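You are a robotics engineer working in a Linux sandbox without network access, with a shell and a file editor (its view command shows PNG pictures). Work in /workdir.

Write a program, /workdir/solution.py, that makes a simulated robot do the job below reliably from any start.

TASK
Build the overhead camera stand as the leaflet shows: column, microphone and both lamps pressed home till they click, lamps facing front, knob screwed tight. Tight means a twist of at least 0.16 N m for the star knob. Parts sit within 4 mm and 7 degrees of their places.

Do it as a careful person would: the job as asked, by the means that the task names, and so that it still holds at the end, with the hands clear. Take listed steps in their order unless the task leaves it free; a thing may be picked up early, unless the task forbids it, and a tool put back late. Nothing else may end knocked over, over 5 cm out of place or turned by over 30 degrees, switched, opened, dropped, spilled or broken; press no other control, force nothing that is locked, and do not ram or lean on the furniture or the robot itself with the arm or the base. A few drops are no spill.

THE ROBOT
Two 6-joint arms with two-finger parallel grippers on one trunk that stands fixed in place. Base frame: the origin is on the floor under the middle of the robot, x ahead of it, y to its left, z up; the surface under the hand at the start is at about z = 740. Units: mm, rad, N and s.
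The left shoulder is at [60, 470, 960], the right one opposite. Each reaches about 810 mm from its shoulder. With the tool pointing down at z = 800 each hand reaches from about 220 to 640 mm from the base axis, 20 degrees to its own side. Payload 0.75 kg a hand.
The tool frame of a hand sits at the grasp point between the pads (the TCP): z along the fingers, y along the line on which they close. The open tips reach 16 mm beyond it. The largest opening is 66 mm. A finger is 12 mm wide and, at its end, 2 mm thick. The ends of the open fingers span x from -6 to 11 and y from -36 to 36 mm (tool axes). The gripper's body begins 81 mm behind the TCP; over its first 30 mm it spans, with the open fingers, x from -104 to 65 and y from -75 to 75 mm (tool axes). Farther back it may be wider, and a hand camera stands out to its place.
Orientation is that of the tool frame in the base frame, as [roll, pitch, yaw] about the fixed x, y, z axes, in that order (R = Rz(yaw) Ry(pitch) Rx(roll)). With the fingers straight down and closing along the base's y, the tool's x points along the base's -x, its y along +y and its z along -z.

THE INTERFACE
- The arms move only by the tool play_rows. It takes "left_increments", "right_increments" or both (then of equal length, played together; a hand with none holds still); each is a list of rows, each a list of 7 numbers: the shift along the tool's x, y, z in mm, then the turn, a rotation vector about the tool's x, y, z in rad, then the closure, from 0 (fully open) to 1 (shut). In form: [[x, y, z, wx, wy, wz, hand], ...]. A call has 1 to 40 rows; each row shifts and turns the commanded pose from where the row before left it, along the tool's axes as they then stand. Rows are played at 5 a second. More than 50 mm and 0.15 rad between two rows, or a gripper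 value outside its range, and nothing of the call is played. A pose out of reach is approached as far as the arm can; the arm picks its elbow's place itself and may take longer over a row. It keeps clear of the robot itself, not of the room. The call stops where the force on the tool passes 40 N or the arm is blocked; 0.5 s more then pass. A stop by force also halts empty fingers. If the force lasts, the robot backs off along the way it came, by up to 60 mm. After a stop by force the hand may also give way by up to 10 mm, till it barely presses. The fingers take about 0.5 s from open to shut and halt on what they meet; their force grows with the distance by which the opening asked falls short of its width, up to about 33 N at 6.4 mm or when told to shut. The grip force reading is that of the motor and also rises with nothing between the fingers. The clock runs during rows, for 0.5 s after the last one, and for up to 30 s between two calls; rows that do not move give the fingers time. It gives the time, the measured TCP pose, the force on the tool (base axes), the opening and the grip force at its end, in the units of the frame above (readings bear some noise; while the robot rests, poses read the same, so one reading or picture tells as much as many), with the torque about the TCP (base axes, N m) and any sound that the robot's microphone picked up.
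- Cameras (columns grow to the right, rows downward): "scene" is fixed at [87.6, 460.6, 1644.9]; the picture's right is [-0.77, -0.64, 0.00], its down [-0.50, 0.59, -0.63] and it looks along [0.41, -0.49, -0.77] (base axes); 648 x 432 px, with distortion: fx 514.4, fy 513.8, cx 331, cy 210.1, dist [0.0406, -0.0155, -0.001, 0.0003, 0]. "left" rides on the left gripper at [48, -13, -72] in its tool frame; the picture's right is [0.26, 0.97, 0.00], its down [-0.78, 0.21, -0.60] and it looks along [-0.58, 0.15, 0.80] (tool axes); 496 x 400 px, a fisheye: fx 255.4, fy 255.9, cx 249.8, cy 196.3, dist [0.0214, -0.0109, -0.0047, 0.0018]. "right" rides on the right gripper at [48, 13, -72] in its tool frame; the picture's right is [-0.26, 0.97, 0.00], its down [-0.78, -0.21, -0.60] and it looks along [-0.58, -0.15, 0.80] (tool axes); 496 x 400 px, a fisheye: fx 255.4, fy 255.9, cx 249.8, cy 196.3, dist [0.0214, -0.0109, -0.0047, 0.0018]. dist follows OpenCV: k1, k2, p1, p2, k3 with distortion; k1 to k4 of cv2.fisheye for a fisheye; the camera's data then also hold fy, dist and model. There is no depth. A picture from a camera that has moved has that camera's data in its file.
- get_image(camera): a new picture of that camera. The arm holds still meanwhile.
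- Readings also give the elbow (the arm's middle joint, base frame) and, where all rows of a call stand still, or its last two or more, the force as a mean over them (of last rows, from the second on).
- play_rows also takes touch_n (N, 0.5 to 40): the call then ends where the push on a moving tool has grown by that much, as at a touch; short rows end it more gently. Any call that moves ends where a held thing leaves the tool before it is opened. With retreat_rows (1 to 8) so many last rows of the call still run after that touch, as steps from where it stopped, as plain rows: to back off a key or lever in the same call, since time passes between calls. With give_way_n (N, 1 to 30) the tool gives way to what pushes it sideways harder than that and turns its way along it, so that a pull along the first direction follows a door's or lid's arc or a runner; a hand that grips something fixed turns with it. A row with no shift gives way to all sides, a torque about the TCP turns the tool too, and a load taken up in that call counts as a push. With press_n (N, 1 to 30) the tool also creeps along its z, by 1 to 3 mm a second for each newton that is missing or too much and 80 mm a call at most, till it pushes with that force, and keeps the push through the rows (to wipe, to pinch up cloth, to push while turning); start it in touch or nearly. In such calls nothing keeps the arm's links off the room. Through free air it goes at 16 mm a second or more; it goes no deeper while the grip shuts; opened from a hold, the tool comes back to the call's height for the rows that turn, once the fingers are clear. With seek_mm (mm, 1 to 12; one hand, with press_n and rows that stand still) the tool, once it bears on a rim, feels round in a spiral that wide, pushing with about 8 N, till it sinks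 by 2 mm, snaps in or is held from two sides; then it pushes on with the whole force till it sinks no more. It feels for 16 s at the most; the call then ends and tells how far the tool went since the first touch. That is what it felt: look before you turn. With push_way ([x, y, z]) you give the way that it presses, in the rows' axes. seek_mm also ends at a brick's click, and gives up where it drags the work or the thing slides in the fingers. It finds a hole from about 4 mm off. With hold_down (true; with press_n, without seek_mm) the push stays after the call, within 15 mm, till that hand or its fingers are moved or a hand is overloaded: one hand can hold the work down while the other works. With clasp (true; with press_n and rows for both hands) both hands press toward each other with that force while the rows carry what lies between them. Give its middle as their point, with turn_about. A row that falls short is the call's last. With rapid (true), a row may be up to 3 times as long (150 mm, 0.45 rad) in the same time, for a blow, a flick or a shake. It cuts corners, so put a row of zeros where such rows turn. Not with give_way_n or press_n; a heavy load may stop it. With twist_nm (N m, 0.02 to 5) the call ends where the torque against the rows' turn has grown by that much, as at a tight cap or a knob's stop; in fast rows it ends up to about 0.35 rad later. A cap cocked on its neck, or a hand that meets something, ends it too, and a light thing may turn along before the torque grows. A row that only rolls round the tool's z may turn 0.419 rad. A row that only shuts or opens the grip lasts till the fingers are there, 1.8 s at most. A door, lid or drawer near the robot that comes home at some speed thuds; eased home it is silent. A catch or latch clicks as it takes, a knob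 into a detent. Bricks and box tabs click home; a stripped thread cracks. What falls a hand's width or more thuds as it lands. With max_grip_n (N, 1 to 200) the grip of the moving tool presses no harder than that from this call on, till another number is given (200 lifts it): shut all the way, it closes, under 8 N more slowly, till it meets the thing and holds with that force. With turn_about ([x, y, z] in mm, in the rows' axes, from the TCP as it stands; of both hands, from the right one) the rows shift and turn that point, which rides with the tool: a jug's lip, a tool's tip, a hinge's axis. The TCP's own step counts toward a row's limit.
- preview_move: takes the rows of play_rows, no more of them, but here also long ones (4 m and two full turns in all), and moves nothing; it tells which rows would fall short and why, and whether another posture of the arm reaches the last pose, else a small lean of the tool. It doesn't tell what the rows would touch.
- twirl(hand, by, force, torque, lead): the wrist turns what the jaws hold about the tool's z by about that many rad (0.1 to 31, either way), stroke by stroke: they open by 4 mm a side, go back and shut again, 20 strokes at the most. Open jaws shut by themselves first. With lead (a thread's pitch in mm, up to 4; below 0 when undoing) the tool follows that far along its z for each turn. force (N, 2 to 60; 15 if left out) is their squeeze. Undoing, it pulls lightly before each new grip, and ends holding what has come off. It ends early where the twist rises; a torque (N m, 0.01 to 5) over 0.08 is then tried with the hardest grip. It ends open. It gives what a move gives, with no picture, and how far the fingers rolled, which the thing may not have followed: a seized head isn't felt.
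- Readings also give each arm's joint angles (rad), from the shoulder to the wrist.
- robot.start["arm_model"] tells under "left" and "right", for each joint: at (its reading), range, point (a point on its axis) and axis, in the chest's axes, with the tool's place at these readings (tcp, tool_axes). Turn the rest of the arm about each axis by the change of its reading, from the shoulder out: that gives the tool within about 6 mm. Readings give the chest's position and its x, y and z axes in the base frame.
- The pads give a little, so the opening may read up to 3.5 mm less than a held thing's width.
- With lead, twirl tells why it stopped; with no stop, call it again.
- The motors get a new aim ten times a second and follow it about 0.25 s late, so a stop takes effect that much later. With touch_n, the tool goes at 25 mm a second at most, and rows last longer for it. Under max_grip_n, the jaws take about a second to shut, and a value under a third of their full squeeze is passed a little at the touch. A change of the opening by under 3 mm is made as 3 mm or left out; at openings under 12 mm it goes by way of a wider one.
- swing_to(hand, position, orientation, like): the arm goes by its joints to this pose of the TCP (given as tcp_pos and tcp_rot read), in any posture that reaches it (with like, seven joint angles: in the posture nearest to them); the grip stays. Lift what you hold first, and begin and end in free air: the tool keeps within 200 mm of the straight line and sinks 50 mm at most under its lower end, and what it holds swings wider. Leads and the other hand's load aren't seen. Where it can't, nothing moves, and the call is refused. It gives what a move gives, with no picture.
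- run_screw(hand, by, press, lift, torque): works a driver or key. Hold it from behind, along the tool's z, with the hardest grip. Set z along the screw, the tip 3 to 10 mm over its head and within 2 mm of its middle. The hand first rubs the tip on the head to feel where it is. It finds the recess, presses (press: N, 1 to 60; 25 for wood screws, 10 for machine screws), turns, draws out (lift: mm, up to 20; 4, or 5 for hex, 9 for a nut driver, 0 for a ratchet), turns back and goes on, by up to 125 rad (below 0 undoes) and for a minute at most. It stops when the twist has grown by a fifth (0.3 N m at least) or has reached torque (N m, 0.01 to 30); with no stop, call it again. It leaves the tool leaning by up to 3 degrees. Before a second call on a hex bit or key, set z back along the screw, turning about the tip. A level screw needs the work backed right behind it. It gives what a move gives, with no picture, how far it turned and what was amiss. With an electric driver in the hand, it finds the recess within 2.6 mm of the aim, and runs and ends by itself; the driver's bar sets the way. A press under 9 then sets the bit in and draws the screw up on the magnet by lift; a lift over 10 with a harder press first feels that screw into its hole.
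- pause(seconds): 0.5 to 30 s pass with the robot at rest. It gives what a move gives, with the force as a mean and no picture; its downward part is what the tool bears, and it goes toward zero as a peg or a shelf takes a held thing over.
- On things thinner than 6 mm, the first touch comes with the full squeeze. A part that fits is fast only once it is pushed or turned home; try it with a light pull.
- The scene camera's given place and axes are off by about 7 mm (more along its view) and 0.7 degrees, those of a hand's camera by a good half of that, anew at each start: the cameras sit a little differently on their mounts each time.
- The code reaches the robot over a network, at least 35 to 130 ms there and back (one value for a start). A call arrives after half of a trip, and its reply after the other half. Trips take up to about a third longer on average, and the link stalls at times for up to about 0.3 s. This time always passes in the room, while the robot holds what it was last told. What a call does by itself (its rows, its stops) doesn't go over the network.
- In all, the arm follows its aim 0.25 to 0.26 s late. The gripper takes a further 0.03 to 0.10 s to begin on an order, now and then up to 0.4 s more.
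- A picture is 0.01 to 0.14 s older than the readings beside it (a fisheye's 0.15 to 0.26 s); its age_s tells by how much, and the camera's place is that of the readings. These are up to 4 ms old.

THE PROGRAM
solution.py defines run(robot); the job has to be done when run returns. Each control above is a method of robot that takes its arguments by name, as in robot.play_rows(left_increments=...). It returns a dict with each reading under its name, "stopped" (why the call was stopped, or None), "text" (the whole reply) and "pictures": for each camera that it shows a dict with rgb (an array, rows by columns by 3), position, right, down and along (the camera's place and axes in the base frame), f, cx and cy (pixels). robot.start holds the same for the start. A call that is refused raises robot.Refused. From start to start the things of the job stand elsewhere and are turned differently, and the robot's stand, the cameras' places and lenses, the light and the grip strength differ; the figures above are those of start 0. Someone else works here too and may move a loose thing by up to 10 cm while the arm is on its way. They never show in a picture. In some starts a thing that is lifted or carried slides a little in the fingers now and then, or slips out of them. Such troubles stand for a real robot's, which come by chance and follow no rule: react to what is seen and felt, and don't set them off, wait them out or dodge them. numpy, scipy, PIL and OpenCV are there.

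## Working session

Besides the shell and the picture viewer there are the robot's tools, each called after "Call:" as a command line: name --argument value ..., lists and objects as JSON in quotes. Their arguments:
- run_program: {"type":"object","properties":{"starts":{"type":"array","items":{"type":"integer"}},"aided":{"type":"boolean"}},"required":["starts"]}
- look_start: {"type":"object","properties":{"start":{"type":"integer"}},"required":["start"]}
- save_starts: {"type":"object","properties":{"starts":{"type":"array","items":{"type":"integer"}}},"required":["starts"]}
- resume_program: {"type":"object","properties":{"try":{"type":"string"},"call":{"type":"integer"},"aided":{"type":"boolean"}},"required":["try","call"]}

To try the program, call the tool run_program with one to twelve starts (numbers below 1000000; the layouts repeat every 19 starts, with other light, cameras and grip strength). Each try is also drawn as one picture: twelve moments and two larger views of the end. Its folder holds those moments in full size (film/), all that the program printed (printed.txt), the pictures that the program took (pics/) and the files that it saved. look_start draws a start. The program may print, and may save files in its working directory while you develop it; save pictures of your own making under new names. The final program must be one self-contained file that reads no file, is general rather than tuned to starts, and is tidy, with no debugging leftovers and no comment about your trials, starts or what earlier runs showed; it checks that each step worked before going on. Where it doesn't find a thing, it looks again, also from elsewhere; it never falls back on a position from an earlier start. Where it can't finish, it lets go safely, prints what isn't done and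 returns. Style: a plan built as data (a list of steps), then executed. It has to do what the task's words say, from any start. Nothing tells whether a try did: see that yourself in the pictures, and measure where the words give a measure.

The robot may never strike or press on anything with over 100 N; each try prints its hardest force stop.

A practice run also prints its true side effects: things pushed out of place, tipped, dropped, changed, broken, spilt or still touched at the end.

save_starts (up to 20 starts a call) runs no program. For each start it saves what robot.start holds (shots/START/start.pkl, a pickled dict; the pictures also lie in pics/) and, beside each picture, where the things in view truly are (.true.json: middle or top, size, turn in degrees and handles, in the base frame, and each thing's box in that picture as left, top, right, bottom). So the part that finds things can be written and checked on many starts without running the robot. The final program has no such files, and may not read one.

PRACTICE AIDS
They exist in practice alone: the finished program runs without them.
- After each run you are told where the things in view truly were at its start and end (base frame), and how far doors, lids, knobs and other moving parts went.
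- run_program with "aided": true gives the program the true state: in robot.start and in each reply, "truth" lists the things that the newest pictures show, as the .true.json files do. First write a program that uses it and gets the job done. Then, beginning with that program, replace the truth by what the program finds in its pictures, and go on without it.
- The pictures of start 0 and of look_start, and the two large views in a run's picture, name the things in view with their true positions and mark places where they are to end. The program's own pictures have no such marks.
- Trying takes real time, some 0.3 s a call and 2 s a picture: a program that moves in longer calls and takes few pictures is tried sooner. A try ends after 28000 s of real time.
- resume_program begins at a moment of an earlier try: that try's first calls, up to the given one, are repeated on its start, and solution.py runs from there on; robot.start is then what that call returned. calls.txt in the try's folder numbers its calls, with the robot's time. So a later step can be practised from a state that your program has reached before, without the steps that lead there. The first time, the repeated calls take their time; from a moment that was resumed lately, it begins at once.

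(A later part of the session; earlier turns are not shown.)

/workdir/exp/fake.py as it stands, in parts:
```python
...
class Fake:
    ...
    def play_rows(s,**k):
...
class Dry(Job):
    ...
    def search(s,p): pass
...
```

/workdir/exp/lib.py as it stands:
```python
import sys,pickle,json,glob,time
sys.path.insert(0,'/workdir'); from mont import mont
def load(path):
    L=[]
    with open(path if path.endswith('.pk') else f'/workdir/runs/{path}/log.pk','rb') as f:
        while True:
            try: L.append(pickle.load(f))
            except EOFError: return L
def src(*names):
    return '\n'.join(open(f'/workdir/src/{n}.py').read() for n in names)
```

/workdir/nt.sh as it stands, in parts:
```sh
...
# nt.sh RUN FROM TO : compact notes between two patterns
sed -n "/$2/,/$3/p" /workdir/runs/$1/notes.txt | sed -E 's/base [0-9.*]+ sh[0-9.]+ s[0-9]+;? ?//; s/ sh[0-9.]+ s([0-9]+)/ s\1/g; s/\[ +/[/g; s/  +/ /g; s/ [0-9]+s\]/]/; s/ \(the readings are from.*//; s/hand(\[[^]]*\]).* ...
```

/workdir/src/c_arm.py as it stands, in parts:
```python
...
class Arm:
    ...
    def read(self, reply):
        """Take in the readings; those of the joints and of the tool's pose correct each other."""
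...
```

```bash
cd /workdir/exp; grep -n -B8 -A6 "heard: pop" ../runs/017_start44/notes.txt | sed -E 's/base [0-9.*]+ sh[0-9.]+ s[0-9]+;? ?//' | cut -c1-200; python3 - <<'E'
from lib import load
import numpy as np
np.set_printoptions(precision=1,suppress=True,linewidth=220)
for run,a,b in (('019_start58',440,491),):
    L=load(run)
    for i in range(a,min(b,len(L))):
        n,k,o=L[i]
        tr={t['name']+('' if t['name']!='little lamp' else str(int(t['centre'][1]>-40))):t for t in o.get('truth',[])}
        if n=='get_image':
            print(i,{nm[:9]:(tr[nm]['centre'],tr[nm]['tilt']) for nm in ('square column','star knob','microphone','camera stand base','little lamp0','little lamp1') if nm in tr})
        elif 460<i<467: print(i,o['right_tcp_pos'],o['right_wrist_force'],o.get('heard'), np.array(k['right_increments'])[:,:3].round(1).tolist())
    print(L[464][2]['text'][-300:])
E
```

```text
234-[420 820s] look r stand 0.76; microphone 0.85*0.61 s1 miss[-1.  -0.2  1.1] t0.9 y0.2 ERR[-0.8 -0.8  0.5] tt3/1 h[ 5.  -0.   8.4]; boom 0.70*0.93 s2
235-[425 826s] look r stand 0.82; boom 0.80*0.98 s2
236-[425 826s]   choose microphone 0.54 at[-0.2  0.   1.3] t0.5 y-0.0
237-[425 826s] == do_press microphone cpu 63
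238-[427 832s] look r stand 0.73; microphone 0.72*0.86 s1 miss[-0.1  0.1  1.4] t0.5 y0.0 ERR[-0.2 -1.2  0.7] tt0/0
239-[430 838s]    do_press short [ -0.9  -3.5 -16.5] F [ 0.8  0.7 15.1]
240-[431 840s]    < play_rows heard: snap
241-[431 840s]    do_press short [ -2.1  -5.5 -28.8] F [ 1.2  4.2 27.8]
242:[432 841s]    < play_rows heard: pop
243-[435 844s] look r stand 0.77; boom 0.73*0.98 s1
244-[435 844s]   choose microphone 0.59 at[-0.1  0.3  0.2] t0.4 y0.0
245-[435 844s] == do_fit camera cpu 64
246-[437 851s] look r stand 0.71; camera 0.87*0.92 s1
247-[440 854s] look r stand 0.65; camera 0.86*0.90 s1
248-[442 858s] took camera right cost 1.3 w42 c[ 0.   0.  23.5] open58 lean 0/1 read w41.1 [ 390.2 -380.   759.2] t0.3 y-90.5
440 {'square co': ([415.0, -47.0, 838.0], 0), 'star knob': ([415.0, -47.0, 920.0], 0), 'microphon': ([530.0, -345.0, 781.0], 0), 'camera st': ([395.0, -47.0, 766.0], 0), 'little la': ([416.0, 32.0, 844.0], 0)}
444 {'square co': ([415.0, -47.0, 838.0], 0), 'star knob': ([415.0, -47.0, 920.0], 0), 'microphon': ([530.0, -345.0, 812.0], 0), 'camera st': ([395.0, -47.0, 766.0], 0), 'little la': ([416.0, 32.0, 844.0], 0)}
446 {'square co': ([415.0, -47.0, 838.0], 0), 'star knob': ([415.0, -47.0, 920.0], 0), 'microphon': ([359.0, -45.0, 936.0], 1), 'camera st': ([395.0, -47.0, 766.0], 0), 'little la': ([416.0, 32.0, 844.0], 0)}
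448 {'square co': ([415.0, -47.0, 838.0], 0), 'star knob': ([415.0, -47.0, 920.0], 0), 'microphon': ([360.0, -45.0, 929.0], 1), 'camera st': ([395.0, -47.0, 766.0], 0), 'little la': ([416.0, 32.0, 844.0], 0)}
451 {'square co': ([415.0, -47.0, 838.0], 0), 'star knob': ([415.0, -47.0, 920.0], 0), 'microphon': ([360.0, -45.0, 916.0], 1), 'camera st': ([395.0, -47.0, 766.0], 0), 'little la': ([416.0, 32.0, 844.0], 0)}
456 {'square co': ([415.0, -47.0, 838.0], 0), 'star knob': ([415.0, -47.0, 920.0], 0), 'microphon': ([360.0, -45.0, 916.0], 0), 'camera st': ([395.0, -47.0, 766.0], 0), 'little la': ([416.0, 32.0, 844.0], 0)}
458 {'square co': ([415.0, -47.0, 838.0], 0), 'star knob': ([415.0, -47.0, 920.0], 0), 'microphon': ([360.0, -45.0, 916.0], 0), 'camera st': ([395.0, -47.0, 766.0], 0), 'little la': ([416.0, 32.0, 844.0], 0)}
461 [361.2, -45.5, 964.3] [3.9, 5.4, 0.5] None [[0.4, -0.6, -1.9], [0.0, 0.0, 0.0], [0.0, 0.0, 0.0]]
462 [360.2, -45.5, 954.0] [1.8, 3.7, 18.8] None [[0.8, -2.1, 19.8], [0.0, 0.0, 0.0], [0.0, 0.0, 0.0], [1.7, -0.7, 14.6], [1.3, -0.2, 6.5], [1.3, -0.2, 6.5], [0.0, 0.0, 0.0], [0.0, 0.0, 0.0]]
463 [359.7, -46.6, 952.3] [1.4, 2.9, 25.6] snap [[2.0, -1.1, 4.8], [0.9, -0.2, 4.9], [0.9, -0.2, 4.9], [0.0, 0.0, 0.0], [0.0, 0.0, 0.0]]
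464 [358.8, -45.5, 953.2] [2.5, 3.7, 6.0] pop [[-5.0, 4.1, -42.0], [0.0, 0.0, 0.0]]
465 [358.8, -46.2, 977.5] [-2.2, -1.5, -2.1] None [[-1.3, 2.8, -21.7], [-0.0, 0.6, -7.8], [-0.0, 0.4, -6.2], [-0.1, -0.1, 0.5], [-0.1, -0.1, 1.3], [0.0, 0.0, 0.0], [0.0, 0.0, 0.0]]
466 [359.0, -45.7, 983.8] [-2.3, -3.5, -2.3] None [[0.0, 0.0, 0.0], [0.0, 0.0, 0.0], [0.0, 0.0, 0.0]]
467 {'square co': ([415.0, -46.0, 839.0], 0), 'star knob': ([415.0, -46.0, 921.0], 0), 'microphon': ([361.0, -46.0, 916.0], 1), 'camera st': ([395.0, -47.0, 766.0], 0), 'little la': ([415.0, 32.0, 844.0], 0)}
469 {'square co': ([415.0, -46.0, 839.0], 0), 'star knob': ([415.0, -46.0, 921.0], 0), 'microphon': ([361.0, -46.0, 916.0], 1), 'camera st': ([395.0, -47.0, 766.0], 0), 'little la': ([415.0, 32.0, 844.0], 0)}
472 {'square co': ([415.0, -46.0, 839.0], 0), 'star knob': ([415.0, -46.0, 921.0], 0), 'microphon': ([361.0, -46.0, 916.0], 1), 'camera st': ([395.0, -47.0, 766.0], 0), 'little la': ([415.0, 32.0, 844.0], 0)}
476 {'square co': ([415.0, -46.0, 839.0], 0), 'star knob': ([415.0, -46.0, 921.0], 0), 'microphon': ([361.0, -46.0, 916.0], 1), 'camera st': ([395.0, -47.0, 766.0], 0), 'little la': ([415.0, 32.0, 844.0], 0)}
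478 {'square co': ([415.0, -46.0, 839.0], 0), 'star knob': ([415.0, -46.0, 921.0], 0), 'microphon': ([361.0, -46.0, 916.0], 1), 'camera st': ([395.0, -47.0, 766.0], 0), 'little la': ([415.0, 32.0, 844.0], 0)}
480 {'square co': ([415.0, -46.0, 839.0], 0), 'star knob': ([415.0, -46.0, 921.0], 0), 'microphon': ([361.0, -46.0, 916.0], 1), 'camera st': ([395.0, -47.0, 766.0], 0), 'little la': ([415.0, 32.0, 844.0], 0)}
483 {'square co': ([415.0, -46.0, 839.0], 0), 'star knob': ([415.0, -46.0, 921.0], 0), 'microphon': ([361.0, -46.0, 916.0], 1), 'camera st': ([395.0, -47.0, 766.0], 0), 'little la': ([415.0, 32.0, 844.0], 0)}
488 {'square co': ([415.0, -46.0, 839.0], 0), 'star knob': ([415.0, -46.0, 921.0], 0), 'microphon': ([360.0, -46.0, 914.0], 0), 'camera st': ([395.0, -47.0, 766.0], 0), 'little la': ([415.0, 32.0, 844.0], 0)}
rip_force: 0.2
right_joint angles: [0.93, 0.613, 0.0, 1.023, 0.072, 1.515, -0.173]
right_elbow: [191.8, -293.0, 1170.9]
right joints allow a turn about the tool's z of: [3.142, -2.793]
chest position: [0.1, 0.1, 960.1]
chest axes: [[1.0, 0.0, 0.0001], [0.0, 1.0, 0.0], [-0.0001, 0.0, 1.0]]
heard: pop
```

```bash
cd /workdir/exp; cat > pops.py <<'E'
from lib import load
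import sys, numpy as np
np.set_printoptions(precision=1,suppress=True,linewidth=220)
run,a,b=sys.argv[1],int(sys.argv[2]),int(sys.argv[3])
L=load(run); last=None
for i in range(a,min(b,len(L))):
    n,k,o=L[i]
    tr={t['name']:t for t in o.get('truth',[])}
    if n=='get_image':
        s={nm[:9]:(tr[nm]['centre'][2],tr[nm]['tilt']) for nm in ('square column','star knob','microphone','camera stand base','camera boom','counterweight','long spacer','lamp bar') if nm in tr}
        if s!=last: print(i,s)
        last=s
    elif o.get('heard'): print(i,o.get('heard'),o['left_wrist_force'],o['right_wrist_force'])
E
python3 pops.py 017_start44 330 470; python3 pops.py 019_start58 360 500; python3 pops.py 019_start55 320 500; python3 - <<'E'
from lib import load
L=load('019_start58')
print([t for t in L[488][2]['truth'] if t['name'] in ('star knob','square column')])
E
grep -v "^$" ../runs/019_start58/printed.txt | tail -5; tail -3 ../runs/019_start58/calls.txt | cut -c1-200
```

```text
331 {'square co': (838.0, 0), 'star knob': (923.0, 0), 'microphon': (768.0, 84), 'camera st': (766.0, 0), 'camera bo': (894.0, 2), 'counterwe': (752.0, 0), 'long spac': (860.0, 0), 'lamp bar': (827.0, 0)}
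355 {'square co': (838.0, 0), 'star knob': (920.0, 0), 'microphon': (768.0, 84), 'camera st': (766.0, 0), 'camera bo': (895.0, 1), 'counterwe': (752.0, 0), 'long spac': (860.0, 0), 'lamp bar': (827.0, 0)}
387 {'square co': (838.0, 0), 'star knob': (920.0, 0), 'microphon': (768.0, 84), 'camera st': (766.0, 0), 'camera bo': (895.0, 1), 'counterwe': (780.0, 1), 'long spac': (860.0, 0), 'lamp bar': (827.0, 0)}
390 {'square co': (838.0, 0), 'star knob': (920.0, 0), 'microphon': (768.0, 84), 'camera st': (766.0, 0), 'camera bo': (895.0, 1), 'counterwe': (936.0, 1), 'long spac': (860.0, 0), 'lamp bar': (827.0, 0)}
392 {'square co': (838.0, 0), 'star knob': (920.0, 0), 'microphon': (768.0, 84), 'camera st': (766.0, 0), 'camera bo': (895.0, 1), 'counterwe': (926.0, 1), 'long spac': (860.0, 0), 'lamp bar': (827.0, 0)}
396 {'square co': (838.0, 0), 'star knob': (920.0, 0), 'microphon': (768.0, 84), 'camera st': (766.0, 0), 'camera bo': (895.0, 0), 'counterwe': (904.0, 1), 'long spac': (860.0, 0), 'lamp bar': (827.0, 0)}
401 {'square co': (838.0, 0), 'star knob': (920.0, 0), 'microphon': (768.0, 84), 'camera st': (766.0, 0), 'camera bo': (895.0, 0), 'counterwe': (904.0, 0), 'long spac': (860.0, 0), 'lamp bar': (827.0, 0)}
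411 {'square co': (838.0, 0), 'star knob': (920.0, 0), 'microphon': (799.0, 84), 'camera st': (766.0, 0), 'camera bo': (895.0, 0), 'counterwe': (904.0, 0), 'long spac': (860.0, 0), 'lamp bar': (827.0, 0)}
414 {'square co': (838.0, 0), 'star knob': (920.0, 0), 'microphon': (935.0, 0), 'camera st': (766.0, 0), 'camera bo': (895.0, 0), 'counterwe': (904.0, 0), 'long spac': (860.0, 0), 'lamp bar': (827.0, 0)}
416 {'square co': (838.0, 0), 'star knob': (920.0, 0), 'microphon': (927.0, 1), 'camera st': (766.0, 0), 'camera bo': (895.0, 0), 'counterwe': (904.0, 0), 'long spac': (860.0, 0), 'lamp bar': (827.0, 0)}
420 {'square co': (838.0, 0), 'star knob': (920.0, 0), 'microphon': (916.0, 3), 'camera st': (766.0, 0), 'camera bo': (895.0, 1), 'counterwe': (905.0, 1), 'long spac': (860.0, 0), 'lamp bar': (827.0, 0)}
425 {'square co': (838.0, 0), 'star knob': (920.0, 0), 'microphon': (916.0, 0), 'camera st': (766.0, 0), 'camera bo': (895.0, 0), 'counterwe': (904.0, 0), 'long spac': (860.0, 0), 'lamp bar': (827.0, 0)}
431 snap [-0.2, 0.4, -0.2] [1.8, 4.7, 30.6]
432 pop [-0.3, -0.4, 0.0] [1.2, 2.6, 4.7]
435 {'square co': (839.0, 1), 'star knob': (921.0, 1), 'microphon': (917.0, 2), 'camera st': (766.0, 0), 'camera bo': (897.0, 2), 'counterwe': (902.0, 2), 'long spac': (860.0, 0), 'lamp bar': (827.0, 0)}
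453 {'square co': (839.0, 0), 'star knob': (921.0, 0), 'microphon': (914.0, 0), 'camera st': (766.0, 0), 'camera bo': (895.0, 0), 'counterwe': (904.0, 0), 'long spac': (860.0, 0), 'lamp bar': (827.0, 0)}
458 {'square co': (839.0, 0), 'star knob': (921.0, 0), 'microphon': (915.0, 0), 'camera st': (766.0, 0), 'camera bo': (895.0, 0), 'counterwe': (904.0, 0), 'long spac': (860.0, 0), 'lamp bar': (827.0, 0)}
361 {'square co': (838.0, 0), 'star knob': (923.0, 0), 'microphon': (781.0, 0), 'camera st': (766.0, 0), 'camera bo': (894.0, 2), 'counterwe': (752.0, 0), 'long spac': (860.0, 0), 'lamp bar': (827.0, 0)}
391 {'square co': (838.0, 0), 'star knob': (920.0, 0), 'microphon': (781.0, 0), 'camera st': (766.0, 0), 'camera bo': (895.0, 1), 'counterwe': (752.0, 0), 'long spac': (860.0, 0), 'lamp bar': (827.0, 0)}
422 {'square co': (838.0, 0), 'star knob': (920.0, 0), 'microphon': (781.0, 0), 'camera st': (766.0, 0), 'camera bo': (895.0, 1), 'counterwe': (780.0, 0), 'long spac': (860.0, 0), 'lamp bar': (827.0, 0)}
424 {'square co': (838.0, 0), 'star knob': (920.0, 0), 'microphon': (781.0, 0), 'camera st': (766.0, 0), 'camera bo': (895.0, 1), 'counterwe': (932.0, 1), 'long spac': (860.0, 0), 'lamp bar': (827.0, 0)}
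426 {'square co': (838.0, 0), 'star knob': (920.0, 0), 'microphon': (781.0, 0), 'camera st': (766.0, 0), 'camera bo': (895.0, 1), 'counterwe': (926.0, 1), 'long spac': (860.0, 0), 'lamp bar': (827.0, 0)}
430 {'square co': (838.0, 0), 'star knob': (920.0, 0), 'microphon': (781.0, 0), 'camera st': (766.0, 0), 'camera bo': (895.0, 1), 'counterwe': (906.0, 1), 'long spac': (860.0, 0), 'lamp bar': (827.0, 0)}
435 {'square co': (838.0, 0), 'star knob': (920.0, 0), 'microphon': (781.0, 0), 'camera st': (766.0, 0), 'camera bo': (896.0, 1), 'counterwe': (903.0, 1), 'long spac': (860.0, 0), 'lamp bar': (827.0, 0)}
444 {'square co': (838.0, 0), 'star knob': (920.0, 0), 'microphon': (812.0, 0), 'camera st': (766.0, 0), 'camera bo': (896.0, 1), 'counterwe': (903.0, 1), 'long spac': (860.0, 0), 'lamp bar': (827.0, 0)}
446 {'square co': (838.0, 0), 'star knob': (920.0, 0), 'microphon': (936.0, 1), 'camera st': (766.0, 0), 'camera bo': (896.0, 1), 'counterwe': (903.0, 1), 'long spac': (860.0, 0), 'lamp bar': (827.0, 0)}
448 {'square co': (838.0, 0), 'star knob': (920.0, 0), 'microphon': (929.0, 1), 'camera st': (766.0, 0), 'camera bo': (896.0, 1), 'counterwe': (903.0, 1), 'long spac': (860.0, 0), 'lamp bar': (827.0, 0)}
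451 {'square co': (838.0, 0), 'star knob': (920.0, 0), 'microphon': (916.0, 1), 'camera st': (766.0, 0), 'camera bo': (895.0, 0), 'counterwe': (904.0, 0), 'long spac': (860.0, 0), 'lamp bar': (827.0, 0)}
456 {'square co': (838.0, 0), 'star knob': (920.0, 0), 'microphon': (916.0, 0), 'camera st': (766.0, 0), 'camera bo': (895.0, 0), 'counterwe': (904.0, 0), 'long spac': (860.0, 0), 'lamp bar': (827.0, 0)}
463 snap [0.6, 0.2, -0.2] [1.4, 2.9, 25.6]
464 pop [-0.2, -0.2, 0.3] [2.5, 3.7, 6.0]
467 {'square co': (839.0, 0), 'star knob': (921.0, 0), 'microphon': (916.0, 1), 'camera st': (766.0, 0), 'camera bo': (896.0, 1), 'counterwe': (903.0, 1), 'long spac': (860.0, 0), 'lamp bar': (827.0, 0)}
488 {'square co': (839.0, 0), 'star knob': (921.0, 0), 'microphon': (914.0, 0), 'camera st': (766.0, 0), 'camera bo': (895.0, 0), 'counterwe': (904.0, 0), 'long spac': (860.0, 0), 'lamp bar': (827.0, 0)}
320 {'square co': (838.0, 0), 'star knob': (923.0, 0), 'microphon': (768.0, 84), 'camera st': (766.0, 0), 'camera bo': (894.0, 2), 'counterwe': (770.0, 0), 'long spac': (860.0, 0), 'lamp bar': (827.0, 0)}
346 {'square co': (838.0, 0), 'star knob': (920.0, 0), 'microphon': (768.0, 84), 'camera st': (766.0, 0), 'camera bo': (895.0, 1), 'counterwe': (770.0, 0), 'long spac': (860.0, 0), 'lamp bar': (827.0, 0)}
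378 {'square co': (838.0, 0), 'star knob': (920.0, 0), 'microphon': (768.0, 84), 'camera st': (766.0, 0), 'camera bo': (895.0, 1), 'counterwe': (798.0, 0), 'long spac': (860.0, 0), 'lamp bar': (827.0, 0)}
380 {'square co': (838.0, 0), 'star knob': (920.0, 0), 'microphon': (768.0, 84), 'camera st': (766.0, 0), 'camera bo': (895.0, 1), 'counterwe': (938.0, 1), 'long spac': (860.0, 0), 'lamp bar': (827.0, 0)}
382 {'square co': (838.0, 0), 'star knob': (920.0, 0), 'microphon': (768.0, 84), 'camera st': (766.0, 0), 'camera bo': (895.0, 1), 'counterwe': (925.0, 1), 'long spac': (860.0, 0), 'lamp bar': (827.0, 0)}
386 {'square co': (838.0, 0), 'star knob': (920.0, 0), 'microphon': (768.0, 84), 'camera st': (766.0, 0), 'camera bo': (895.0, 0), 'counterwe': (905.0, 1), 'long spac': (860.0, 0), 'lamp bar': (827.0, 0)}
391 {'square co': (838.0, 0), 'star knob': (920.0, 0), 'microphon': (768.0, 84), 'camera st': (766.0, 0), 'camera bo': (896.0, 1), 'counterwe': (903.0, 1), 'long spac': (860.0, 0), 'lamp bar': (827.0, 0)}
400 {'square co': (838.0, 0), 'star knob': (920.0, 0), 'microphon': (800.0, 84), 'camera st': (766.0, 0), 'camera bo': (896.0, 1), 'counterwe': (903.0, 1), 'long spac': (860.0, 0), 'lamp bar': (827.0, 0)}
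403 {'square co': (838.0, 0), 'star knob': (920.0, 0), 'microphon': (933.0, 1), 'camera st': (766.0, 0), 'camera bo': (896.0, 1), 'counterwe': (903.0, 1), 'long spac': (860.0, 0), 'lamp bar': (827.0, 0)}
405 {'square co': (838.0, 0), 'star knob': (920.0, 0), 'microphon': (926.0, 1), 'camera st': (766.0, 0), 'camera bo': (896.0, 1), 'counterwe': (903.0, 1), 'long spac': (860.0, 0), 'lamp bar': (827.0, 0)}
409 {'square co': (838.0, 0), 'star knob': (920.0, 0), 'microphon': (915.0, 1), 'camera st': (766.0, 0), 'camera bo': (895.0, 1), 'counterwe': (905.0, 1), 'long spac': (860.0, 0), 'lamp bar': (827.0, 0)}
414 {'square co': (838.0, 0), 'star knob': (920.0, 0), 'microphon': (916.0, 0), 'camera st': (766.0, 0), 'camera bo': (895.0, 0), 'counterwe': (904.0, 0), 'long spac': (860.0, 0), 'lamp bar': (827.0, 0)}
421 snap [1.6, -2.1, 21.0] [2.4, 1.0, -1.2]
425 {'square co': (838.0, 0), 'star knob': (920.0, 0), 'microphon': (915.0, 0), 'camera st': (766.0, 0), 'camera bo': (895.0, 0), 'counterwe': (904.0, 0), 'long spac': (860.0, 0), 'lamp bar': (827.0, 0)}
448 {'square co': (838.0, 0), 'star knob': (920.0, 0), 'microphon': (914.0, 1), 'camera st': (766.0, 0), 'camera bo': (895.0, 1), 'counterwe': (904.0, 1), 'long spac': (860.0, 0), 'lamp bar': (827.0, 0)}
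[{'name': 'square column', 'centre': [415.0, -46.0, 839.0], 'size': [20.0, 20.0, 160.0], 'yaw': 180.0, 'tilt': 0, 'foot_top_z': [759.0, 919.0]}, {'name': 'star knob', 'centre': [415.0, -46.0, 921.0], 'size': [36.0, 36.0, 27.0], 'yaw': -70.0, 'tilt': 0, 'foot_top_z': [908.0, 935.0]}]
All is done.
488 997.2 s get_image
489 999.0 s play_rows
490 1005.4 s play_rows
```

```bash
cd /workdir/exp; python3 - <<'E'
from lib import load
import numpy as np, glob, os, re
# force at which each part clicked, per start
for d in sorted(glob.glob('../runs/01[679]_start*')):
    txt=open(d+'/notes.txt').read().split('\n')
    cur=None; out=[]; lastF=None
    for i,l in enumerate(txt):
        m=re.search(r'== do_(\w+) (.*) cpu',l)
        if m: cur=m.group(1)[0]+':'+m.group(2)[:6]; lastF=None
        m=re.search(r'short \[(.*?)\] F \[(.*?)\]',l)
        if 'heard' in l:
            m2=re.search(r'short \[(.*?)\] F \[(.*?)\]',txt[i+1])
            w=re.search(r'heard: (\w+)',l).group(1)
            out.append(f"{cur}:{w[0]}{'' if lastF is None else int(lastF)}-{int(float(m2.group(2).split()[2])) if m2 else '?'}{'!' if 'stopped' in l else ''}")
        elif m: lastF=float(m.group(2).split()[2])
    print(os.path.basename(d)[:3],os.path.basename(d)[9:],' '.join(out))
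E
```

```text
016 12 p:column:s21-31 p:left l:s16-23 p:right :s14-23 p:microp:s-17
016 14 p:column:s32-38! p:left l:s-18 p:right :s15-24 p:microp:s15-28
016 16 p:column:s-19 p:left l:s16-24 p:right :s13-21 p:microp:s16-24
016 24 p:column:s-21 p:left l:s19-27 p:right :s16-26 p:microp:s14-27
016 29 p:column:s-20 p:left l:s-20 p:right :s-13 p:microp:s14-22
016 3 p:column:s22-32 p:left l:s19-23 p:right :s18-27 p:microp:s-17
016 30 p:column:s-21 p:left l:s18-23 p:right :s-15 p:microp:s-18
016 32 p:column:s23-31 p:left l:s14-20 p:right :s-14 p:microp:s18-31
016 34 p:column:s22-30 p:left l:s-14 p:right :s16-26 p:microp:s-19 f:camera:t-3-?!
016 39 p:column:s-21 p:left l:s-15 p:right :s-18 p:microp:s16-29
016 42 p:column:s-17 p:left l:s-18 p:right :s13-23 p:microp:s-18
016 6 p:column:s19-30 p:left l:s-16 p:right :s16-22 p:microp:s14-25
017 43 p:column:s-20 p:left l:s20-26 p:right :s15-22 p:microp:s14-28
017 44 p:column:s21-29 p:left l:s14-24 p:right :s-14 p:microp:s15-27 p:microp:p27-?
017 45 p:column:s-21 p:left l:s20-24 p:right :s-16 p:microp:s-15
017 46 p:column:s-21 p:left l:s-18 p:right :s15-22 p:microp:s-14
017 47 p:column:s-22 p:left l:s15-25 p:right :t-3-?!
017 48 p:column:s17-31 p:left l:s15-27 p:right :s18-27 p:microp:s-17
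017 49 p:column:s21-31 p:left l:s-18 p:right :s14-27 p:microp:s22-39!
017 50 p:column:s-19 p:left l:s18-24 p:right :s-13 p:microp:s17-24
017 51 p:column:s24-32 p:left l:s19-29 p:right :s16-24 p:microp:s15-32
017 52 p:column:s-21 p:left l:s19-23 p:right :s-14 p:microp:s14-22
017 53 p:column:s-21 p:left l:s17-27 p:right :s14-24 p:microp:s15-28
017 54 p:column:s20-28 p:left l:s16-26 p:right :s18-24 p:microp:s-16
019 55 p:column:s18-33 p:left l:s20-28 p:right :s16-25 p:microp:s19-21
019 56 p:column:s-21 p:left l:s18-29 p:right :s18-21 p:microp:s-16
019 57 p:column:s-19 p:left l:s-16 p:right :s20-32 p:microp:s-16
019 58 p:column:s-20 p:left l:s15-30 p:right :s16-21 p:microp:s17-24 p:microp:p24-?
019 59 p:column:s-21 p:left l:s-17 p:right :s15-21 p:microp:s18-24
019 60 p:column:s21-29 p:left l:s-18 p:right :s18-25 p:microp:s13-24
019 61 p:column:s-21 p:left l:s-15 p:right :s13-20 p:microp:s19-25
019 62 p:column:s18-28 p:left l:s17-30 p:right :s18-20 p:microp:s18-26
019 63 p:column:s-21 p:left l:s15-30 p:right :s-18 p:microp:s18-27
019 64 p:column:s-22 p:left l:s-19 p:right :s11-17 p:microp:s12-24
019 65 p:column:s-21 p:left l:s-18 p:right :s-17 p:microp:s14-27
019 66 p:column:s-19 p:left l:s-19 p:right :s16-25 p:microp:s14-27
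```

```bash
cd /workdir; cd exp; python3 - <<'E'
from lib import load
import numpy as np
L=load('019_start58')
row=L[464][1]['right_increments'][0]; print(row)
open('../solution.py','w').write(f'''
import numpy as np
ROW = {row}
def run(robot):
    def show(tag, r): print(tag, r['right_tcp_pos'], r['right_wrist_force'], r.get('heard'))
    show('pause', robot.pause(seconds=2))
    for i in range(8):
        show(i, robot.play_rows(right_increments=[[x / 8 for x in ROW[:6]] + [ROW[6]]]))
    show('up', robot.play_rows(right_increments=[[0, 0, -20, 0, 0, 0, ROW[6]]] * 2))
''')
E
cat ../solution.py
```

```text
[-5.018305168456489, 4.073438575074507, -42.01390807657562, 0.016879884399659064, -0.09656069190935493, -0.007486216120460958, 0.9090909090909091]

import numpy as np
ROW = [-5.018305168456489, 4.073438575074507, -42.01390807657562, 0.016879884399659064, -0.09656069190935493, -0.007486216120460958, 0.9090909090909091]
def run(robot):
    def show(tag, r): print(tag, r['right_tcp_pos'], r['right_wrist_force'], r.get('heard'))
    show('pause', robot.pause(seconds=2))
    for i in range(8):
        show(i, robot.play_rows(right_increments=[[x / 8 for x in ROW[:6]] + [ROW[6]]]))
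    show('up', robot.play_rows(right_increments=[[0, 0, -20, 0, 0, 0, ROW[6]]] * 2))
```

Call:
resume_program --try "019_start58" --call 463 --aided true

```text
start 58: the program ran to its end; ended at 963 s after 10 calls; force stops 0; side effects: none; picture: runs/020_start58/film.png
truly, at the start (base frame, mm): camera stand base middle [544.0, -27.0, 766.0], turned -80.0 degrees; battery pack middle [610.0, -341.0, 781.0], turned -91.0 degrees; short spacer middle [639.0, 212.0, 769.0], turned -84.0 degrees; lamp bar middle [552.0, 274.0, 779.0], turned -84.0 degrees; long spacer middle [632.0, 282.0, 778.0], turned -84.0 degrees; camera boom middle [533.0, -190.0, 781.0], turned -91.0 degrees; counterweight middle [359.0, -348.0, 752.0], turned -3.0 degrees; small camera middle [450.0, -328.0, 766.0], turned -91.0 degrees; square column middle [625.0, 351.0, 824.0], turned -84.0 degrees; little lamp middle [468.0, 310.0, 776.0], turned -84.0 degrees; little lamp middle [477.0, 221.0, 776.0], turned -84.0 degrees; star knob middle [521.0, -270.0, 771.0], turned -91.0 degrees; microphone middle [530.0, -345.0, 781.0], turned -91.0 degrees; boom parts board middle [526.0, -270.0, 753.0], turned -91.0 degrees; leaflet middle [800.0, -300.0, 873.0], turned -96.0 degrees
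truly, at the end (base frame, mm): camera stand base middle [395.0, -47.0, 766.0], turned -90.0 degrees; battery pack middle [350.0, -94.0, 795.0], turned -89.0 degrees; lamp bar middle [415.0, -46.0, 827.0], turned -90.0 degrees; long spacer middle [415.0, -47.0, 860.0], turned 180.0 degrees; camera boom middle [386.0, -47.0, 895.0], turned -90.0 degrees; counterweight middle [475.0, -47.0, 904.0], turned 66.0 degrees; small camera middle [450.0, -328.0, 766.0], turned -91.0 degrees; little lamp middle [415.0, 32.0, 844.0], turned -91.0 degrees; little lamp middle [415.0, -124.0, 844.0], turned -90.0 degrees; star knob middle [415.0, -47.0, 920.0], turned -70.0 degrees; microphone middle [360.0, -47.0, 915.0], turned -45.0 degrees; boom parts board middle [526.0, -270.0, 753.0], turned -91.0 degrees; column parts board middle [547.0, 273.0, 753.0], turned -84.0 degrees
pause [359.7, -47.0, 952.4] [0.6, 3.2, 25.7] None
0 [359.7, -47.1, 952.5] [3.4, 5.6, 24.2] None
1 [359.7, -47.1, 952.5] [2.2, 3.1, 21.5] None
2 [359.8, -47.0, 952.6] [4.0, 6.5, 19.5] None
3 [359.7, -47.1, 952.6] [3.6, 5.4, 18.0] None
4 [359.7, -47.1, 952.7] [5.1, 5.8, 13.6] None
5 [359.7, -47.2, 952.9] [0.9, 1.5, 9.5] None
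6 [359.6, -46.9, 953.0] [4.1, 4.3, 8.2] None
7 [359.7, -47.0, 953.3] [2.0, 2.5, 4.0] None
up [359.3, -49.9, 984.9] [-2.3, -2.1, -2.1] None
```

```bash
cd /workdir && ls runs | tail -2 && cat > solution.py <<'E'
ROW = [-5.018305168456489, 4.073438575074507, -42.01390807657562, 0.016879884399659064, -0.09656069190935493, -0.007486216120460958, 0.9090909090909091]
def run(robot):
    def show(tag, r): print(tag, r['right_tcp_pos'], r['right_wrist_force'], r.get('heard'))
    show('fast', robot.play_rows(right_increments=[ROW, [0] * 6 + [ROW[6]]]))
    show('up', robot.play_rows(right_increments=[[0, 0, -20, 0, 0, 0, ROW[6]]] * 2))
E
```

```text
019_start66
020_start58
```

Call:
resume_program --try "019_start58" --call 463 --aided true

```text
start 58: the program ran to its end; ended at 954 s after 2 calls; force stops 0; side effects: none; picture: runs/021_start58/film.png
truly, at the start (base frame, mm): camera stand base middle [544.0, -27.0, 766.0], turned -80.0 degrees; battery pack middle [610.0, -341.0, 781.0], turned -91.0 degrees; short spacer middle [639.0, 212.0, 769.0], turned -84.0 degrees; lamp bar middle [552.0, 274.0, 779.0], turned -84.0 degrees; long spacer middle [632.0, 282.0, 778.0], turned -84.0 degrees; camera boom middle [533.0, -190.0, 781.0], turned -91.0 degrees; counterweight middle [359.0, -348.0, 752.0], turned -3.0 degrees; small camera middle [450.0, -328.0, 766.0], turned -91.0 degrees; square column middle [625.0, 351.0, 824.0], turned -84.0 degrees; little lamp middle [468.0, 310.0, 776.0], turned -84.0 degrees; little lamp middle [477.0, 221.0, 776.0], turned -84.0 degrees; star knob middle [521.0, -270.0, 771.0], turned -91.0 degrees; microphone middle [530.0, -345.0, 781.0], turned -91.0 degrees; boom parts board middle [526.0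, -270.0, 753.0], turned -91.0 degrees; leaflet middle [800.0, -300.0, 873.0], turned -96.0 degrees
truly, at the end (base frame, mm): camera stand base middle [395.0, -47.0, 766.0], turned -90.0 degrees; battery pack middle [350.0, -94.0, 795.0], turned -89.0 degrees; lamp bar middle [415.0, -46.0, 827.0], turned -90.0 degrees; long spacer middle [415.0, -47.0, 860.0], turned 180.0 degrees; camera boom middle [387.0, -47.0, 895.0], turned -90.0 degrees; counterweight middle [475.0, -47.0, 903.0], turned 66.0 degrees; small camera middle [450.0, -328.0, 766.0], turned -91.0 degrees; little lamp middle [415.0, 32.0, 844.0], turned -91.0 degrees; little lamp middle [415.0, -124.0, 844.0], turned -90.0 degrees; star knob middle [416.0, -46.0, 921.0], turned -70.0 degrees; microphone middle [361.0, -47.0, 916.0], turned -45.0 degrees; boom parts board middle [526.0, -270.0, 753.0], turned -91.0 degrees; column parts board middle [547.0, 273.0, 753.0], turned -84.0 degrees
fast [358.8, -46.4, 953.1] [-2.2, -2.7, 3.5] pop
up [360.0, -48.4, 988.6] [-2.1, -3.3, -3.5] None
```

```bash
cd /workdir; cat > solution.py <<'E'
ROW = [-5.018305168456489, 4.073438575074507, -42.01390807657562, 0.016879884399659064, -0.09656069190935493, -0.007486216120460958, 0.9090909090909091]
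def run(robot):
    def show(tag, r): print(tag, r['right_tcp_pos'], r['right_wrist_force'], r.get('heard'))
    n = 4
    show('ramp', robot.play_rows(right_increments=[[x / n for x in ROW[:6]] + [ROW[6]]] * n + [[0] * 6 + [ROW[6]]]))
    show('up', robot.play_rows(right_increments=[[0, 0, -20, 0, 0, 0, ROW[6]]] * 2))
E
```

```text
(no output)
```

Call:
resume_program --try "019_start58" --call 463 --aided true

```text
start 58: the program ran to its end; ended at 955 s after 2 calls; force stops 0; side effects: none; picture: runs/022_start58/film.png
truly, at the start (base frame, mm): camera stand base middle [544.0, -27.0, 766.0], turned -80.0 degrees; battery pack middle [610.0, -341.0, 781.0], turned -91.0 degrees; short spacer middle [639.0, 212.0, 769.0], turned -84.0 degrees; lamp bar middle [552.0, 274.0, 779.0], turned -84.0 degrees; long spacer middle [632.0, 282.0, 778.0], turned -84.0 degrees; camera boom middle [533.0, -190.0, 781.0], turned -91.0 degrees; counterweight middle [359.0, -348.0, 752.0], turned -3.0 degrees; small camera middle [450.0, -328.0, 766.0], turned -91.0 degrees; square column middle [625.0, 351.0, 824.0], turned -84.0 degrees; little lamp middle [468.0, 310.0, 776.0], turned -84.0 degrees; little lamp middle [477.0, 221.0, 776.0], turned -84.0 degrees; star knob middle [521.0, -270.0, 771.0], turned -91.0 degrees; microphone middle [530.0, -345.0, 781.0], turned -91.0 degrees; boom parts board middle [526.0, -270.0, 753.0], turned -91.0 degrees; leaflet middle [800.0, -300.0, 873.0], turned -96.0 degrees
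truly, at the end (base frame, mm): camera stand base middle [395.0, -47.0, 766.0], turned -90.0 degrees; battery pack middle [350.0, -94.0, 795.0], turned -89.0 degrees; lamp bar middle [415.0, -46.0, 827.0], turned -90.0 degrees; long spacer middle [415.0, -47.0, 860.0], turned 180.0 degrees; camera boom middle [386.0, -47.0, 895.0], turned -90.0 degrees; counterweight middle [475.0, -47.0, 904.0], turned 66.0 degrees; small camera middle [450.0, -328.0, 766.0], turned -91.0 degrees; little lamp middle [415.0, 32.0, 844.0], turned -91.0 degrees; little lamp middle [415.0, -124.0, 844.0], turned -90.0 degrees; star knob middle [415.0, -47.0, 920.0], turned -70.0 degrees; microphone middle [360.0, -47.0, 915.0], turned -45.0 degrees; boom parts board middle [526.0, -270.0, 753.0], turned -91.0 degrees; column parts board middle [547.0, 273.0, 753.0], turned -84.0 degrees
ramp [359.8, -46.7, 953.7] [4.4, 5.7, 7.7] None
up [359.7, -49.1, 988.9] [-2.1, -3.3, -3.5] None
```

```bash
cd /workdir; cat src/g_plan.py
```

```text
# ---------------------------------------------------------------- planning
STAND_OFF, LIFT, BERTH, WRIST_REACH = 45.0, 32.0, 28.0, 588.0
LEAFLET_SLOPE, TRUNK_FRONT, TRUNK_TOP = 0.4, 170.0, 850.0


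def backed(T, distance):
    """Tool poses drawn back along the fingers."""
    return T @ pose((0, 0, -distance))


def raised(T, height):
    return pose((0, 0, height)) @ T


def strain(arm, *poses):
    """How awkward the worst of some tool poses is for an arm; inf where one is out of reach."""
    costs = []
    for T in poses:
        q = arm.solve(T)
        room, lean = arm.room(q), np.arccos(np.clip(-T[..., 2, 2], -1, 1))
        cost = 1.6 * lean ** 2 + 1.5 * ramp(room, 0.3, 0) ** 2 + 0.1 * q[..., 5] ** 2 + 0.1 * q[..., 3] ** 2
        costs.append(np.where(room < 0, np.inf, cost + 0.8 * np.maximum(T[..., 2, 0], 0)))
    return np.max(costs, axis=0)


def paced(arm, path, step):
    """Joint angles spread along a path, so that the tool starts and ends gently."""
    places = np.array([arm.chain(q)[0][:3, 3] for q in path])
    lengths = np.maximum(np.abs(np.diff(path, axis=0)).max(1) / 0.1,
                         np.linalg.norm(np.diff(places, axis=0), axis=1) / step)
    way = np.r_[0, np.cumsum(lengths + 1e-6)]
    count = int(1.15 * way[-1] + 2 * min(way[-1], 1)) + 1
    shares = (1 - np.cos(np.arange(1, count + 1) * np.pi / count)) / 2
    return np.stack([np.interp(shares * way[-1], way, joint) for joint in path.T], 1)


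def crowding(room):
    """The cost of having only so much room."""
    return np.inf if room < 1.5 else float(2.5 * ramp(room, 10, 1.5) ** 2)


def holds(kind, T):
    """The ways of gripping a part that lies at T, each with the tool's pose in the part's axes."""
    up, found = T[2, :3], []
    for rank, (axes, width, centre) in enumerate(GRIPS[kind]):
        if axes != 'r':
            across = [sign * {'x': EX, 'y': EY}[axis] for axis in axes for sign in (-1, 1)]
        elif abs(up[2]) > 0.97:
            across = [twin[:3, 0] for twin in twins(kind)]
        else:
            across = [turn(EZ, roll) @ unit(np.cross(EZ, up)) * sign for roll in (0, -15, 15, -30, 30) for sign in (-1, 1)]
        for y in [y for y in across if abs(y @ up) < 0.72]:
            for lean in np.arange(-64, 65, 8):
                z = turn(y, lean) @ unit((up @ y) * y - up)
                R = np.c_[np.cross(y, z), y, z]
                found.append(SimpleNamespace(tool=pose(centre - R @ PAD, R), width=width, centre=np.array(centre),
                                             round=axes == 'r', cost=0.35 * rank + abs(y @ up)))
    return found


class Planner(Belief):
    """Finds grips and ways that keep the hand clear of what is known to be on the bench."""

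    def clearance(self, points, bodies):
        """How far some points keep from the table, the trunk, the leaflet and these bodies, up to 40 mm."""
        x, y, z = points.T
        ahead = np.maximum(self.leaflet[0] + LEAFLET_SLOPE * (z - TABLE) - x, y - self.leaflet[1])
        least = min(40.0, z.min() - TABLE, ahead.min(), np.maximum(x - TRUNK_FRONT, z - TRUNK_TOP).min())
        for shape, T in bodies:
            local = carry(inv(T), points)
            near = ((local > shape.bounds[0] - least) & (local < shape.bounds[1] + least)).all(1)
            if near.any():
                least = min(least, shape.distance(local[near]).min())
        return least

    def bound_leaflet(self):
        """The leaflet doesn't stand where things lie."""
        for shape, T in self.bodies():
            x, y, _ = carry(T, shape.skin).T
            over = np.array([x.max() - self.leaflet[0], self.leaflet[1] - y.min()]) + 12
            if over.min() > 0:
                self.leaflet = self.leaflet + over * ([1, 0] if over[0] < 2 * over[1] else [0, -1])

    def room(self, arm, opening, poses, bodies):
        """The hand's clearance in these poses; its body is given a wider berth than its fingers."""
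        points = hand_points(round(opening), arm.outward)
        parts = ((points[points[:, 2] > -45], 0.0), (points[points[:, 2] <= -45], 3.0))
        return min(self.clearance(np.vstack([carry(T, part) for T in poses]), bodies) - berth for part, berth in parts)

    def way(self, arm, goal):
        """Joint angles that take the hand, and what it holds, up, across and down to a pose."""
        start, bodies = arm.T, self.bodies(arm.load)
        points = hand_points(round(arm.width), arm.outward)
        if arm.load:
            points = np.vstack([points, carry(arm.load.local, arm.load.shape.skin)])

        def climb(T, level):
            poses = np.array([raised(T, h) for h in np.linspace(0, max(level - T[2, 3], 0), 6)])
            wrist = poses[:, :3, 3] - WRIST_TO_TCP * T[:3, 2] - arm.shoulder
            reach = max(WRIST_REACH, norm(wrist[0]))
            over = np.linalg.norm(wrist[:, :2], axis=1) - np.sqrt(np.maximum(reach ** 2 - wrist[:, 2] ** 2, 0))
            poses[:, :2, 3] -= np.maximum(over, 0)[:, None] * unit(wrist[:, :2])
            return np.clip(arm.solve(poses), JOINT_LOW + arm.offset - 0.1, JOINT_HIGH + arm.offset + 0.05)

        def least(path):
            return min(self.clearance(carry(arm.chain(q)[0], points), bodies) for q in path)

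        best, low = (-np.inf,), min(start[2, 3], goal[2, 3])
        for level in np.arange(low, max(low + 1, 1130), 25):
            up, down = climb(start, level), climb(goal, level)[::-1]
            across = np.linspace(up[-1], down[0], int(np.abs(down[0] - up[-1]).max() / 0.03) + 3)
            over, ends = least(across), least([*up[1:], *down[:-1]])
            merit = min(over / BERTH, 1) + min(ends / 6, 1)
            if merit > best[0] + 0.02:
                best = merit, min(over, ends), (up, across, down)
            if over >= BERTH and ends > min(5, least([up[0], down[-1]]) - 1):
                break
        if best[1] < -4:
            raise Trouble('there is no clear way')
        return np.vstack([paced(arm, leg, step) for leg, step in zip(best[2], (20, 26 if arm.load else 34, 20))])

    def viewpoint(self, point, distance, arms, unlike=(), side=None):
        """An arm and a pose from which its camera sees a point well: otherwise than from some poses, or from a side."""
        turns = np.array([facing(heading, lean) for heading in range(-150, 151, 15) for lean in range(-20, 51, 10)])
        options = []
        for arm, extra in product(arms, (0, 50, 100)):
            sight = arm.mount[:3, 3] + (distance + extra) * unit(np.array([16, 0, 32]) - arm.mount[:3, 3])
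            poses = np.array([pose(point - R @ sight, R) for R in turns])
            cost = strain(arm, poses) + extra / 70 + 0.15 * np.abs(arm.solve(poses) - arm.joints).sum(1)
            for T in unlike:
                cost += 3 * ramp(unit(poses[:, :3, 3] - point) @ unit(T[:3, 3] - point), 0.8, 1.0)
            if side is not None:
                cost += 6 * ramp(unit(poses[:, :3, 3] - point) @ side, 0.6, -0.2)
            options += [(c, arm, T) for c, T in zip(cost, poses) if np.isfinite(c)]
        for _, arm, T in sorted(options, key=lambda option: option[0]):
            if self.room(arm, WIDEST, [T], self.bodies()) > 25:
                return arm, T
        return None, None

    def best_pose(self, poses, opening, arms, bodies, rise=0.0):
        """The arm and the pose among some that is easiest to take up, coming from behind or above."""
        options = [(c + 0.03 * np.abs(arm.solve(T) - arm.joints).sum(), arm, T) for arm in arms
                   for c, T in zip(strain(arm, poses, raised(poses, rise)), poses) if np.isfinite(c)]
        best = (np.inf, None, None)
        for cost, arm, T in sorted(options, key=lambda option: option[0])[:150]:
            if cost < best[0]:
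                cost += crowding(self.room(arm, opening, [T, raised(T, rise)], bodies))
                best = min(best, (cost, arm, T), key=lambda option: option[0])
        return best[1:]

    def plan_move(self, part, start, seats, rise, falls=(0,), lift=LIFT):
        """The best arm, grip and seat for taking a part from a pose to one of some seats, or None."""
        others, options = self.bodies(part), []
        flip = pose(2 * part.shape.bounds.mean(0) * EZ, turn(EX, 180))
        for lying in [start, start @ flip][:1 + (part.kind in REVERSIBLE)]:
            ways = holds(part.kind, lying)
            tools = np.array([way.tool for way in ways]).reshape(-1, 4, 4)
            picks, places = lying @ tools, np.array(seats)[:, None] @ tools
            for arm in self.arms:
                q = arm.solve(picks)
                cost = strain(arm, picks, raised(picks, lift), backed(picks, STAND_OFF)) + [way.cost for way in ways]
                cost = cost + 0.03 * np.abs(q - arm.joints).sum(1) + 0.05 * np.abs(arm.solve(places) - q).sum(2)
                cost += 1.3 * strain(arm, places, raised(places, rise), backed(places, 30))
                options += [(cost[i, j], arm, lying, ways[j], seats[i]) for i, j in np.argwhere(np.isfinite(cost))]
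        best, at_pick, tried = None, {}, 0
        for cost, arm, lying, way, seat in sorted(options, key=lambda option: option[0]):
            if tried > 300 or best and cost > best.cost:
                break
            if (arm, id(way)) not in at_pick:
                at_pick[arm, id(way)] = self.rate_pick(arm, part, lying, way, others)
            extra, opening = at_pick[arm, id(way)]
            if cost + extra < (best.cost if best else np.inf):
                tried, T = tried + 1, seat @ way.tool
                cost += extra + self.rate_release(arm, T, way.width, falls, others)[0]
                cost += 1.5 * self.blind(arm, raised(T, rise), raised(seat, rise - 14)[:3, 3], others)
                if cost < (best.cost if best else np.inf):
                    best = SimpleNamespace(cost=cost, arm=arm, lying=lying, hold=way, seat=seat, opening=opening)
        return best

    def blind(self, arm, T, point, bodies):
        """Whether something stands between a hand's camera and a point."""
        eye = carry(T, arm.mount[:3, 3])
        return any(shape.hit(carry(inv(U), eye), [point - eye] @ U[:3, :3]).min() < 0.8 for shape, U in bodies)

    def rate_release(self, arm, T, width, falls, others):
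        """What it costs to let a part go at a tool pose, or from one of some heights above it, and that height."""
        best = np.inf, 0.0
        for fall in falls:
            room = self.room(arm, width + 9, [backed(raised(T, fall), d) for d in (0, 15, 30)], others)
            best = min(best, (crowding(room) + fall / 25, fall))
            if room > 9:
                break
        return best

    def rate_pick(self, arm, part, lying, way, others):
        """What it costs to take a part in some way, and how far to open the fingers for it."""
        shut = carry(way.tool, hand_points(round(way.width + 2), arm.outward))
        if part.shape.distance(shut).min() < 0.2:
            return np.inf, None
        T = lying @ way.tool
        poses = [backed(T, d) for d in (0, 15, 30, STAND_OFF)]
        return min((crowding(self.room(arm, opening, poses, others)) + extra, opening)
                   for opening, extra in ((min(way.width + 16, WIDEST), 0.0), (way.width + 9, 0.4)))

    def spots(self, part):
        """Free places on the table where a part can be put down: some between the arms, some near the part."""
        left, right = [t.T[:2, 3] for t in self.things if t.kind == 'board']
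        front, bodies, spots = min(left[0], right[0]), self.bodies(part), []
        grid = product(np.arange(max(front - 170, 260), front + 200, 20), np.arange(right[1] - 190, left[1] + 190, 20))
        ring = np.array([[0, 0, 0], *[twin[:3, 0] for twin in twins('knob')]]) * (part.shape.size / 2 + 12)
        free = [np.array([x, y, TABLE]) for x, y in grid if self.clearance(ring + (x, y, TABLE + 16), bodies) > 15.9]
        for ends in [[arm.shoulder for arm in self.arms]] * 3 + [[part.middle]] * 3:
            spots += sorted(free, key=lambda spot: max(norm(spot - end) for end in ends))[:1]
            free = [spot for spot in free if norm(spot - spots[-1]) > 70]
        return spots

    def rests(self, part):
        return [flat(*spot, yaw) @ stance for spot in self.spots(part)
                for number, stance in enumerate(stances(part.kind))
                for yaw in (range(0, 360, 45) if number or HABITS[part.kind][0] else [0])]

    def plan_detour(self, part, seats, rise, falls):
        """A first move that puts a part down so that a second can take it to its seat; failing that, one that
        leaves a fallen part as near to upright as may be; or None."""
        best = None
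        for rest in self.rests(part):
            first = self.plan_move(part, part.T, [rest @ twin for twin in twins(part.kind)], 30)
            if first and (not best or first.cost < best.cost):
                second = self.plan_move(part, first.seat, seats, rise, falls)
                partly = 30 + tilt_of(rest) / 10 if tilt_of(part.T) > max(30, tilt_of(rest) - 10) else np.inf
                first.cost += second.cost + 0.5 * (tilt_of(rest) > 10) if second else partly
                if first.cost < (best.cost if best else np.inf):
                    best = first
        return best

    def plan_rest(self, arm):
        """Where an arm can put down what it holds: upright if it may be, or else back where it was."""
        part = arm.load
        rests = [rest @ twin for rest in self.rests(part) for twin in twins(part.kind)]
        hanging = pose(R=facing(0)) @ part.local
        hanging = raised(hanging, TABLE - carry(hanging, part.shape.skin)[:, 2].min())
        rests = np.array(rests + [shifted(hanging, (*spot[:2], 0)) for spot in self.spots(part)]).reshape(-1, 4, 4)
        poses = rests @ inv(part.local)
        costs = strain(arm, poses, raised(poses, 30)) + 1 - rests[:, 2, 2] + 5 * (np.abs(rests[:, 2, :3]).max(1) < 0.99)
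        for i in np.argsort(costs):
            if costs[i] == np.inf:
                break
            if self.rate_release(arm, poses[i], arm.width, (0, 5), self.bodies(part))[0] < np.inf:
                return rests[i]
        return part.origin
```

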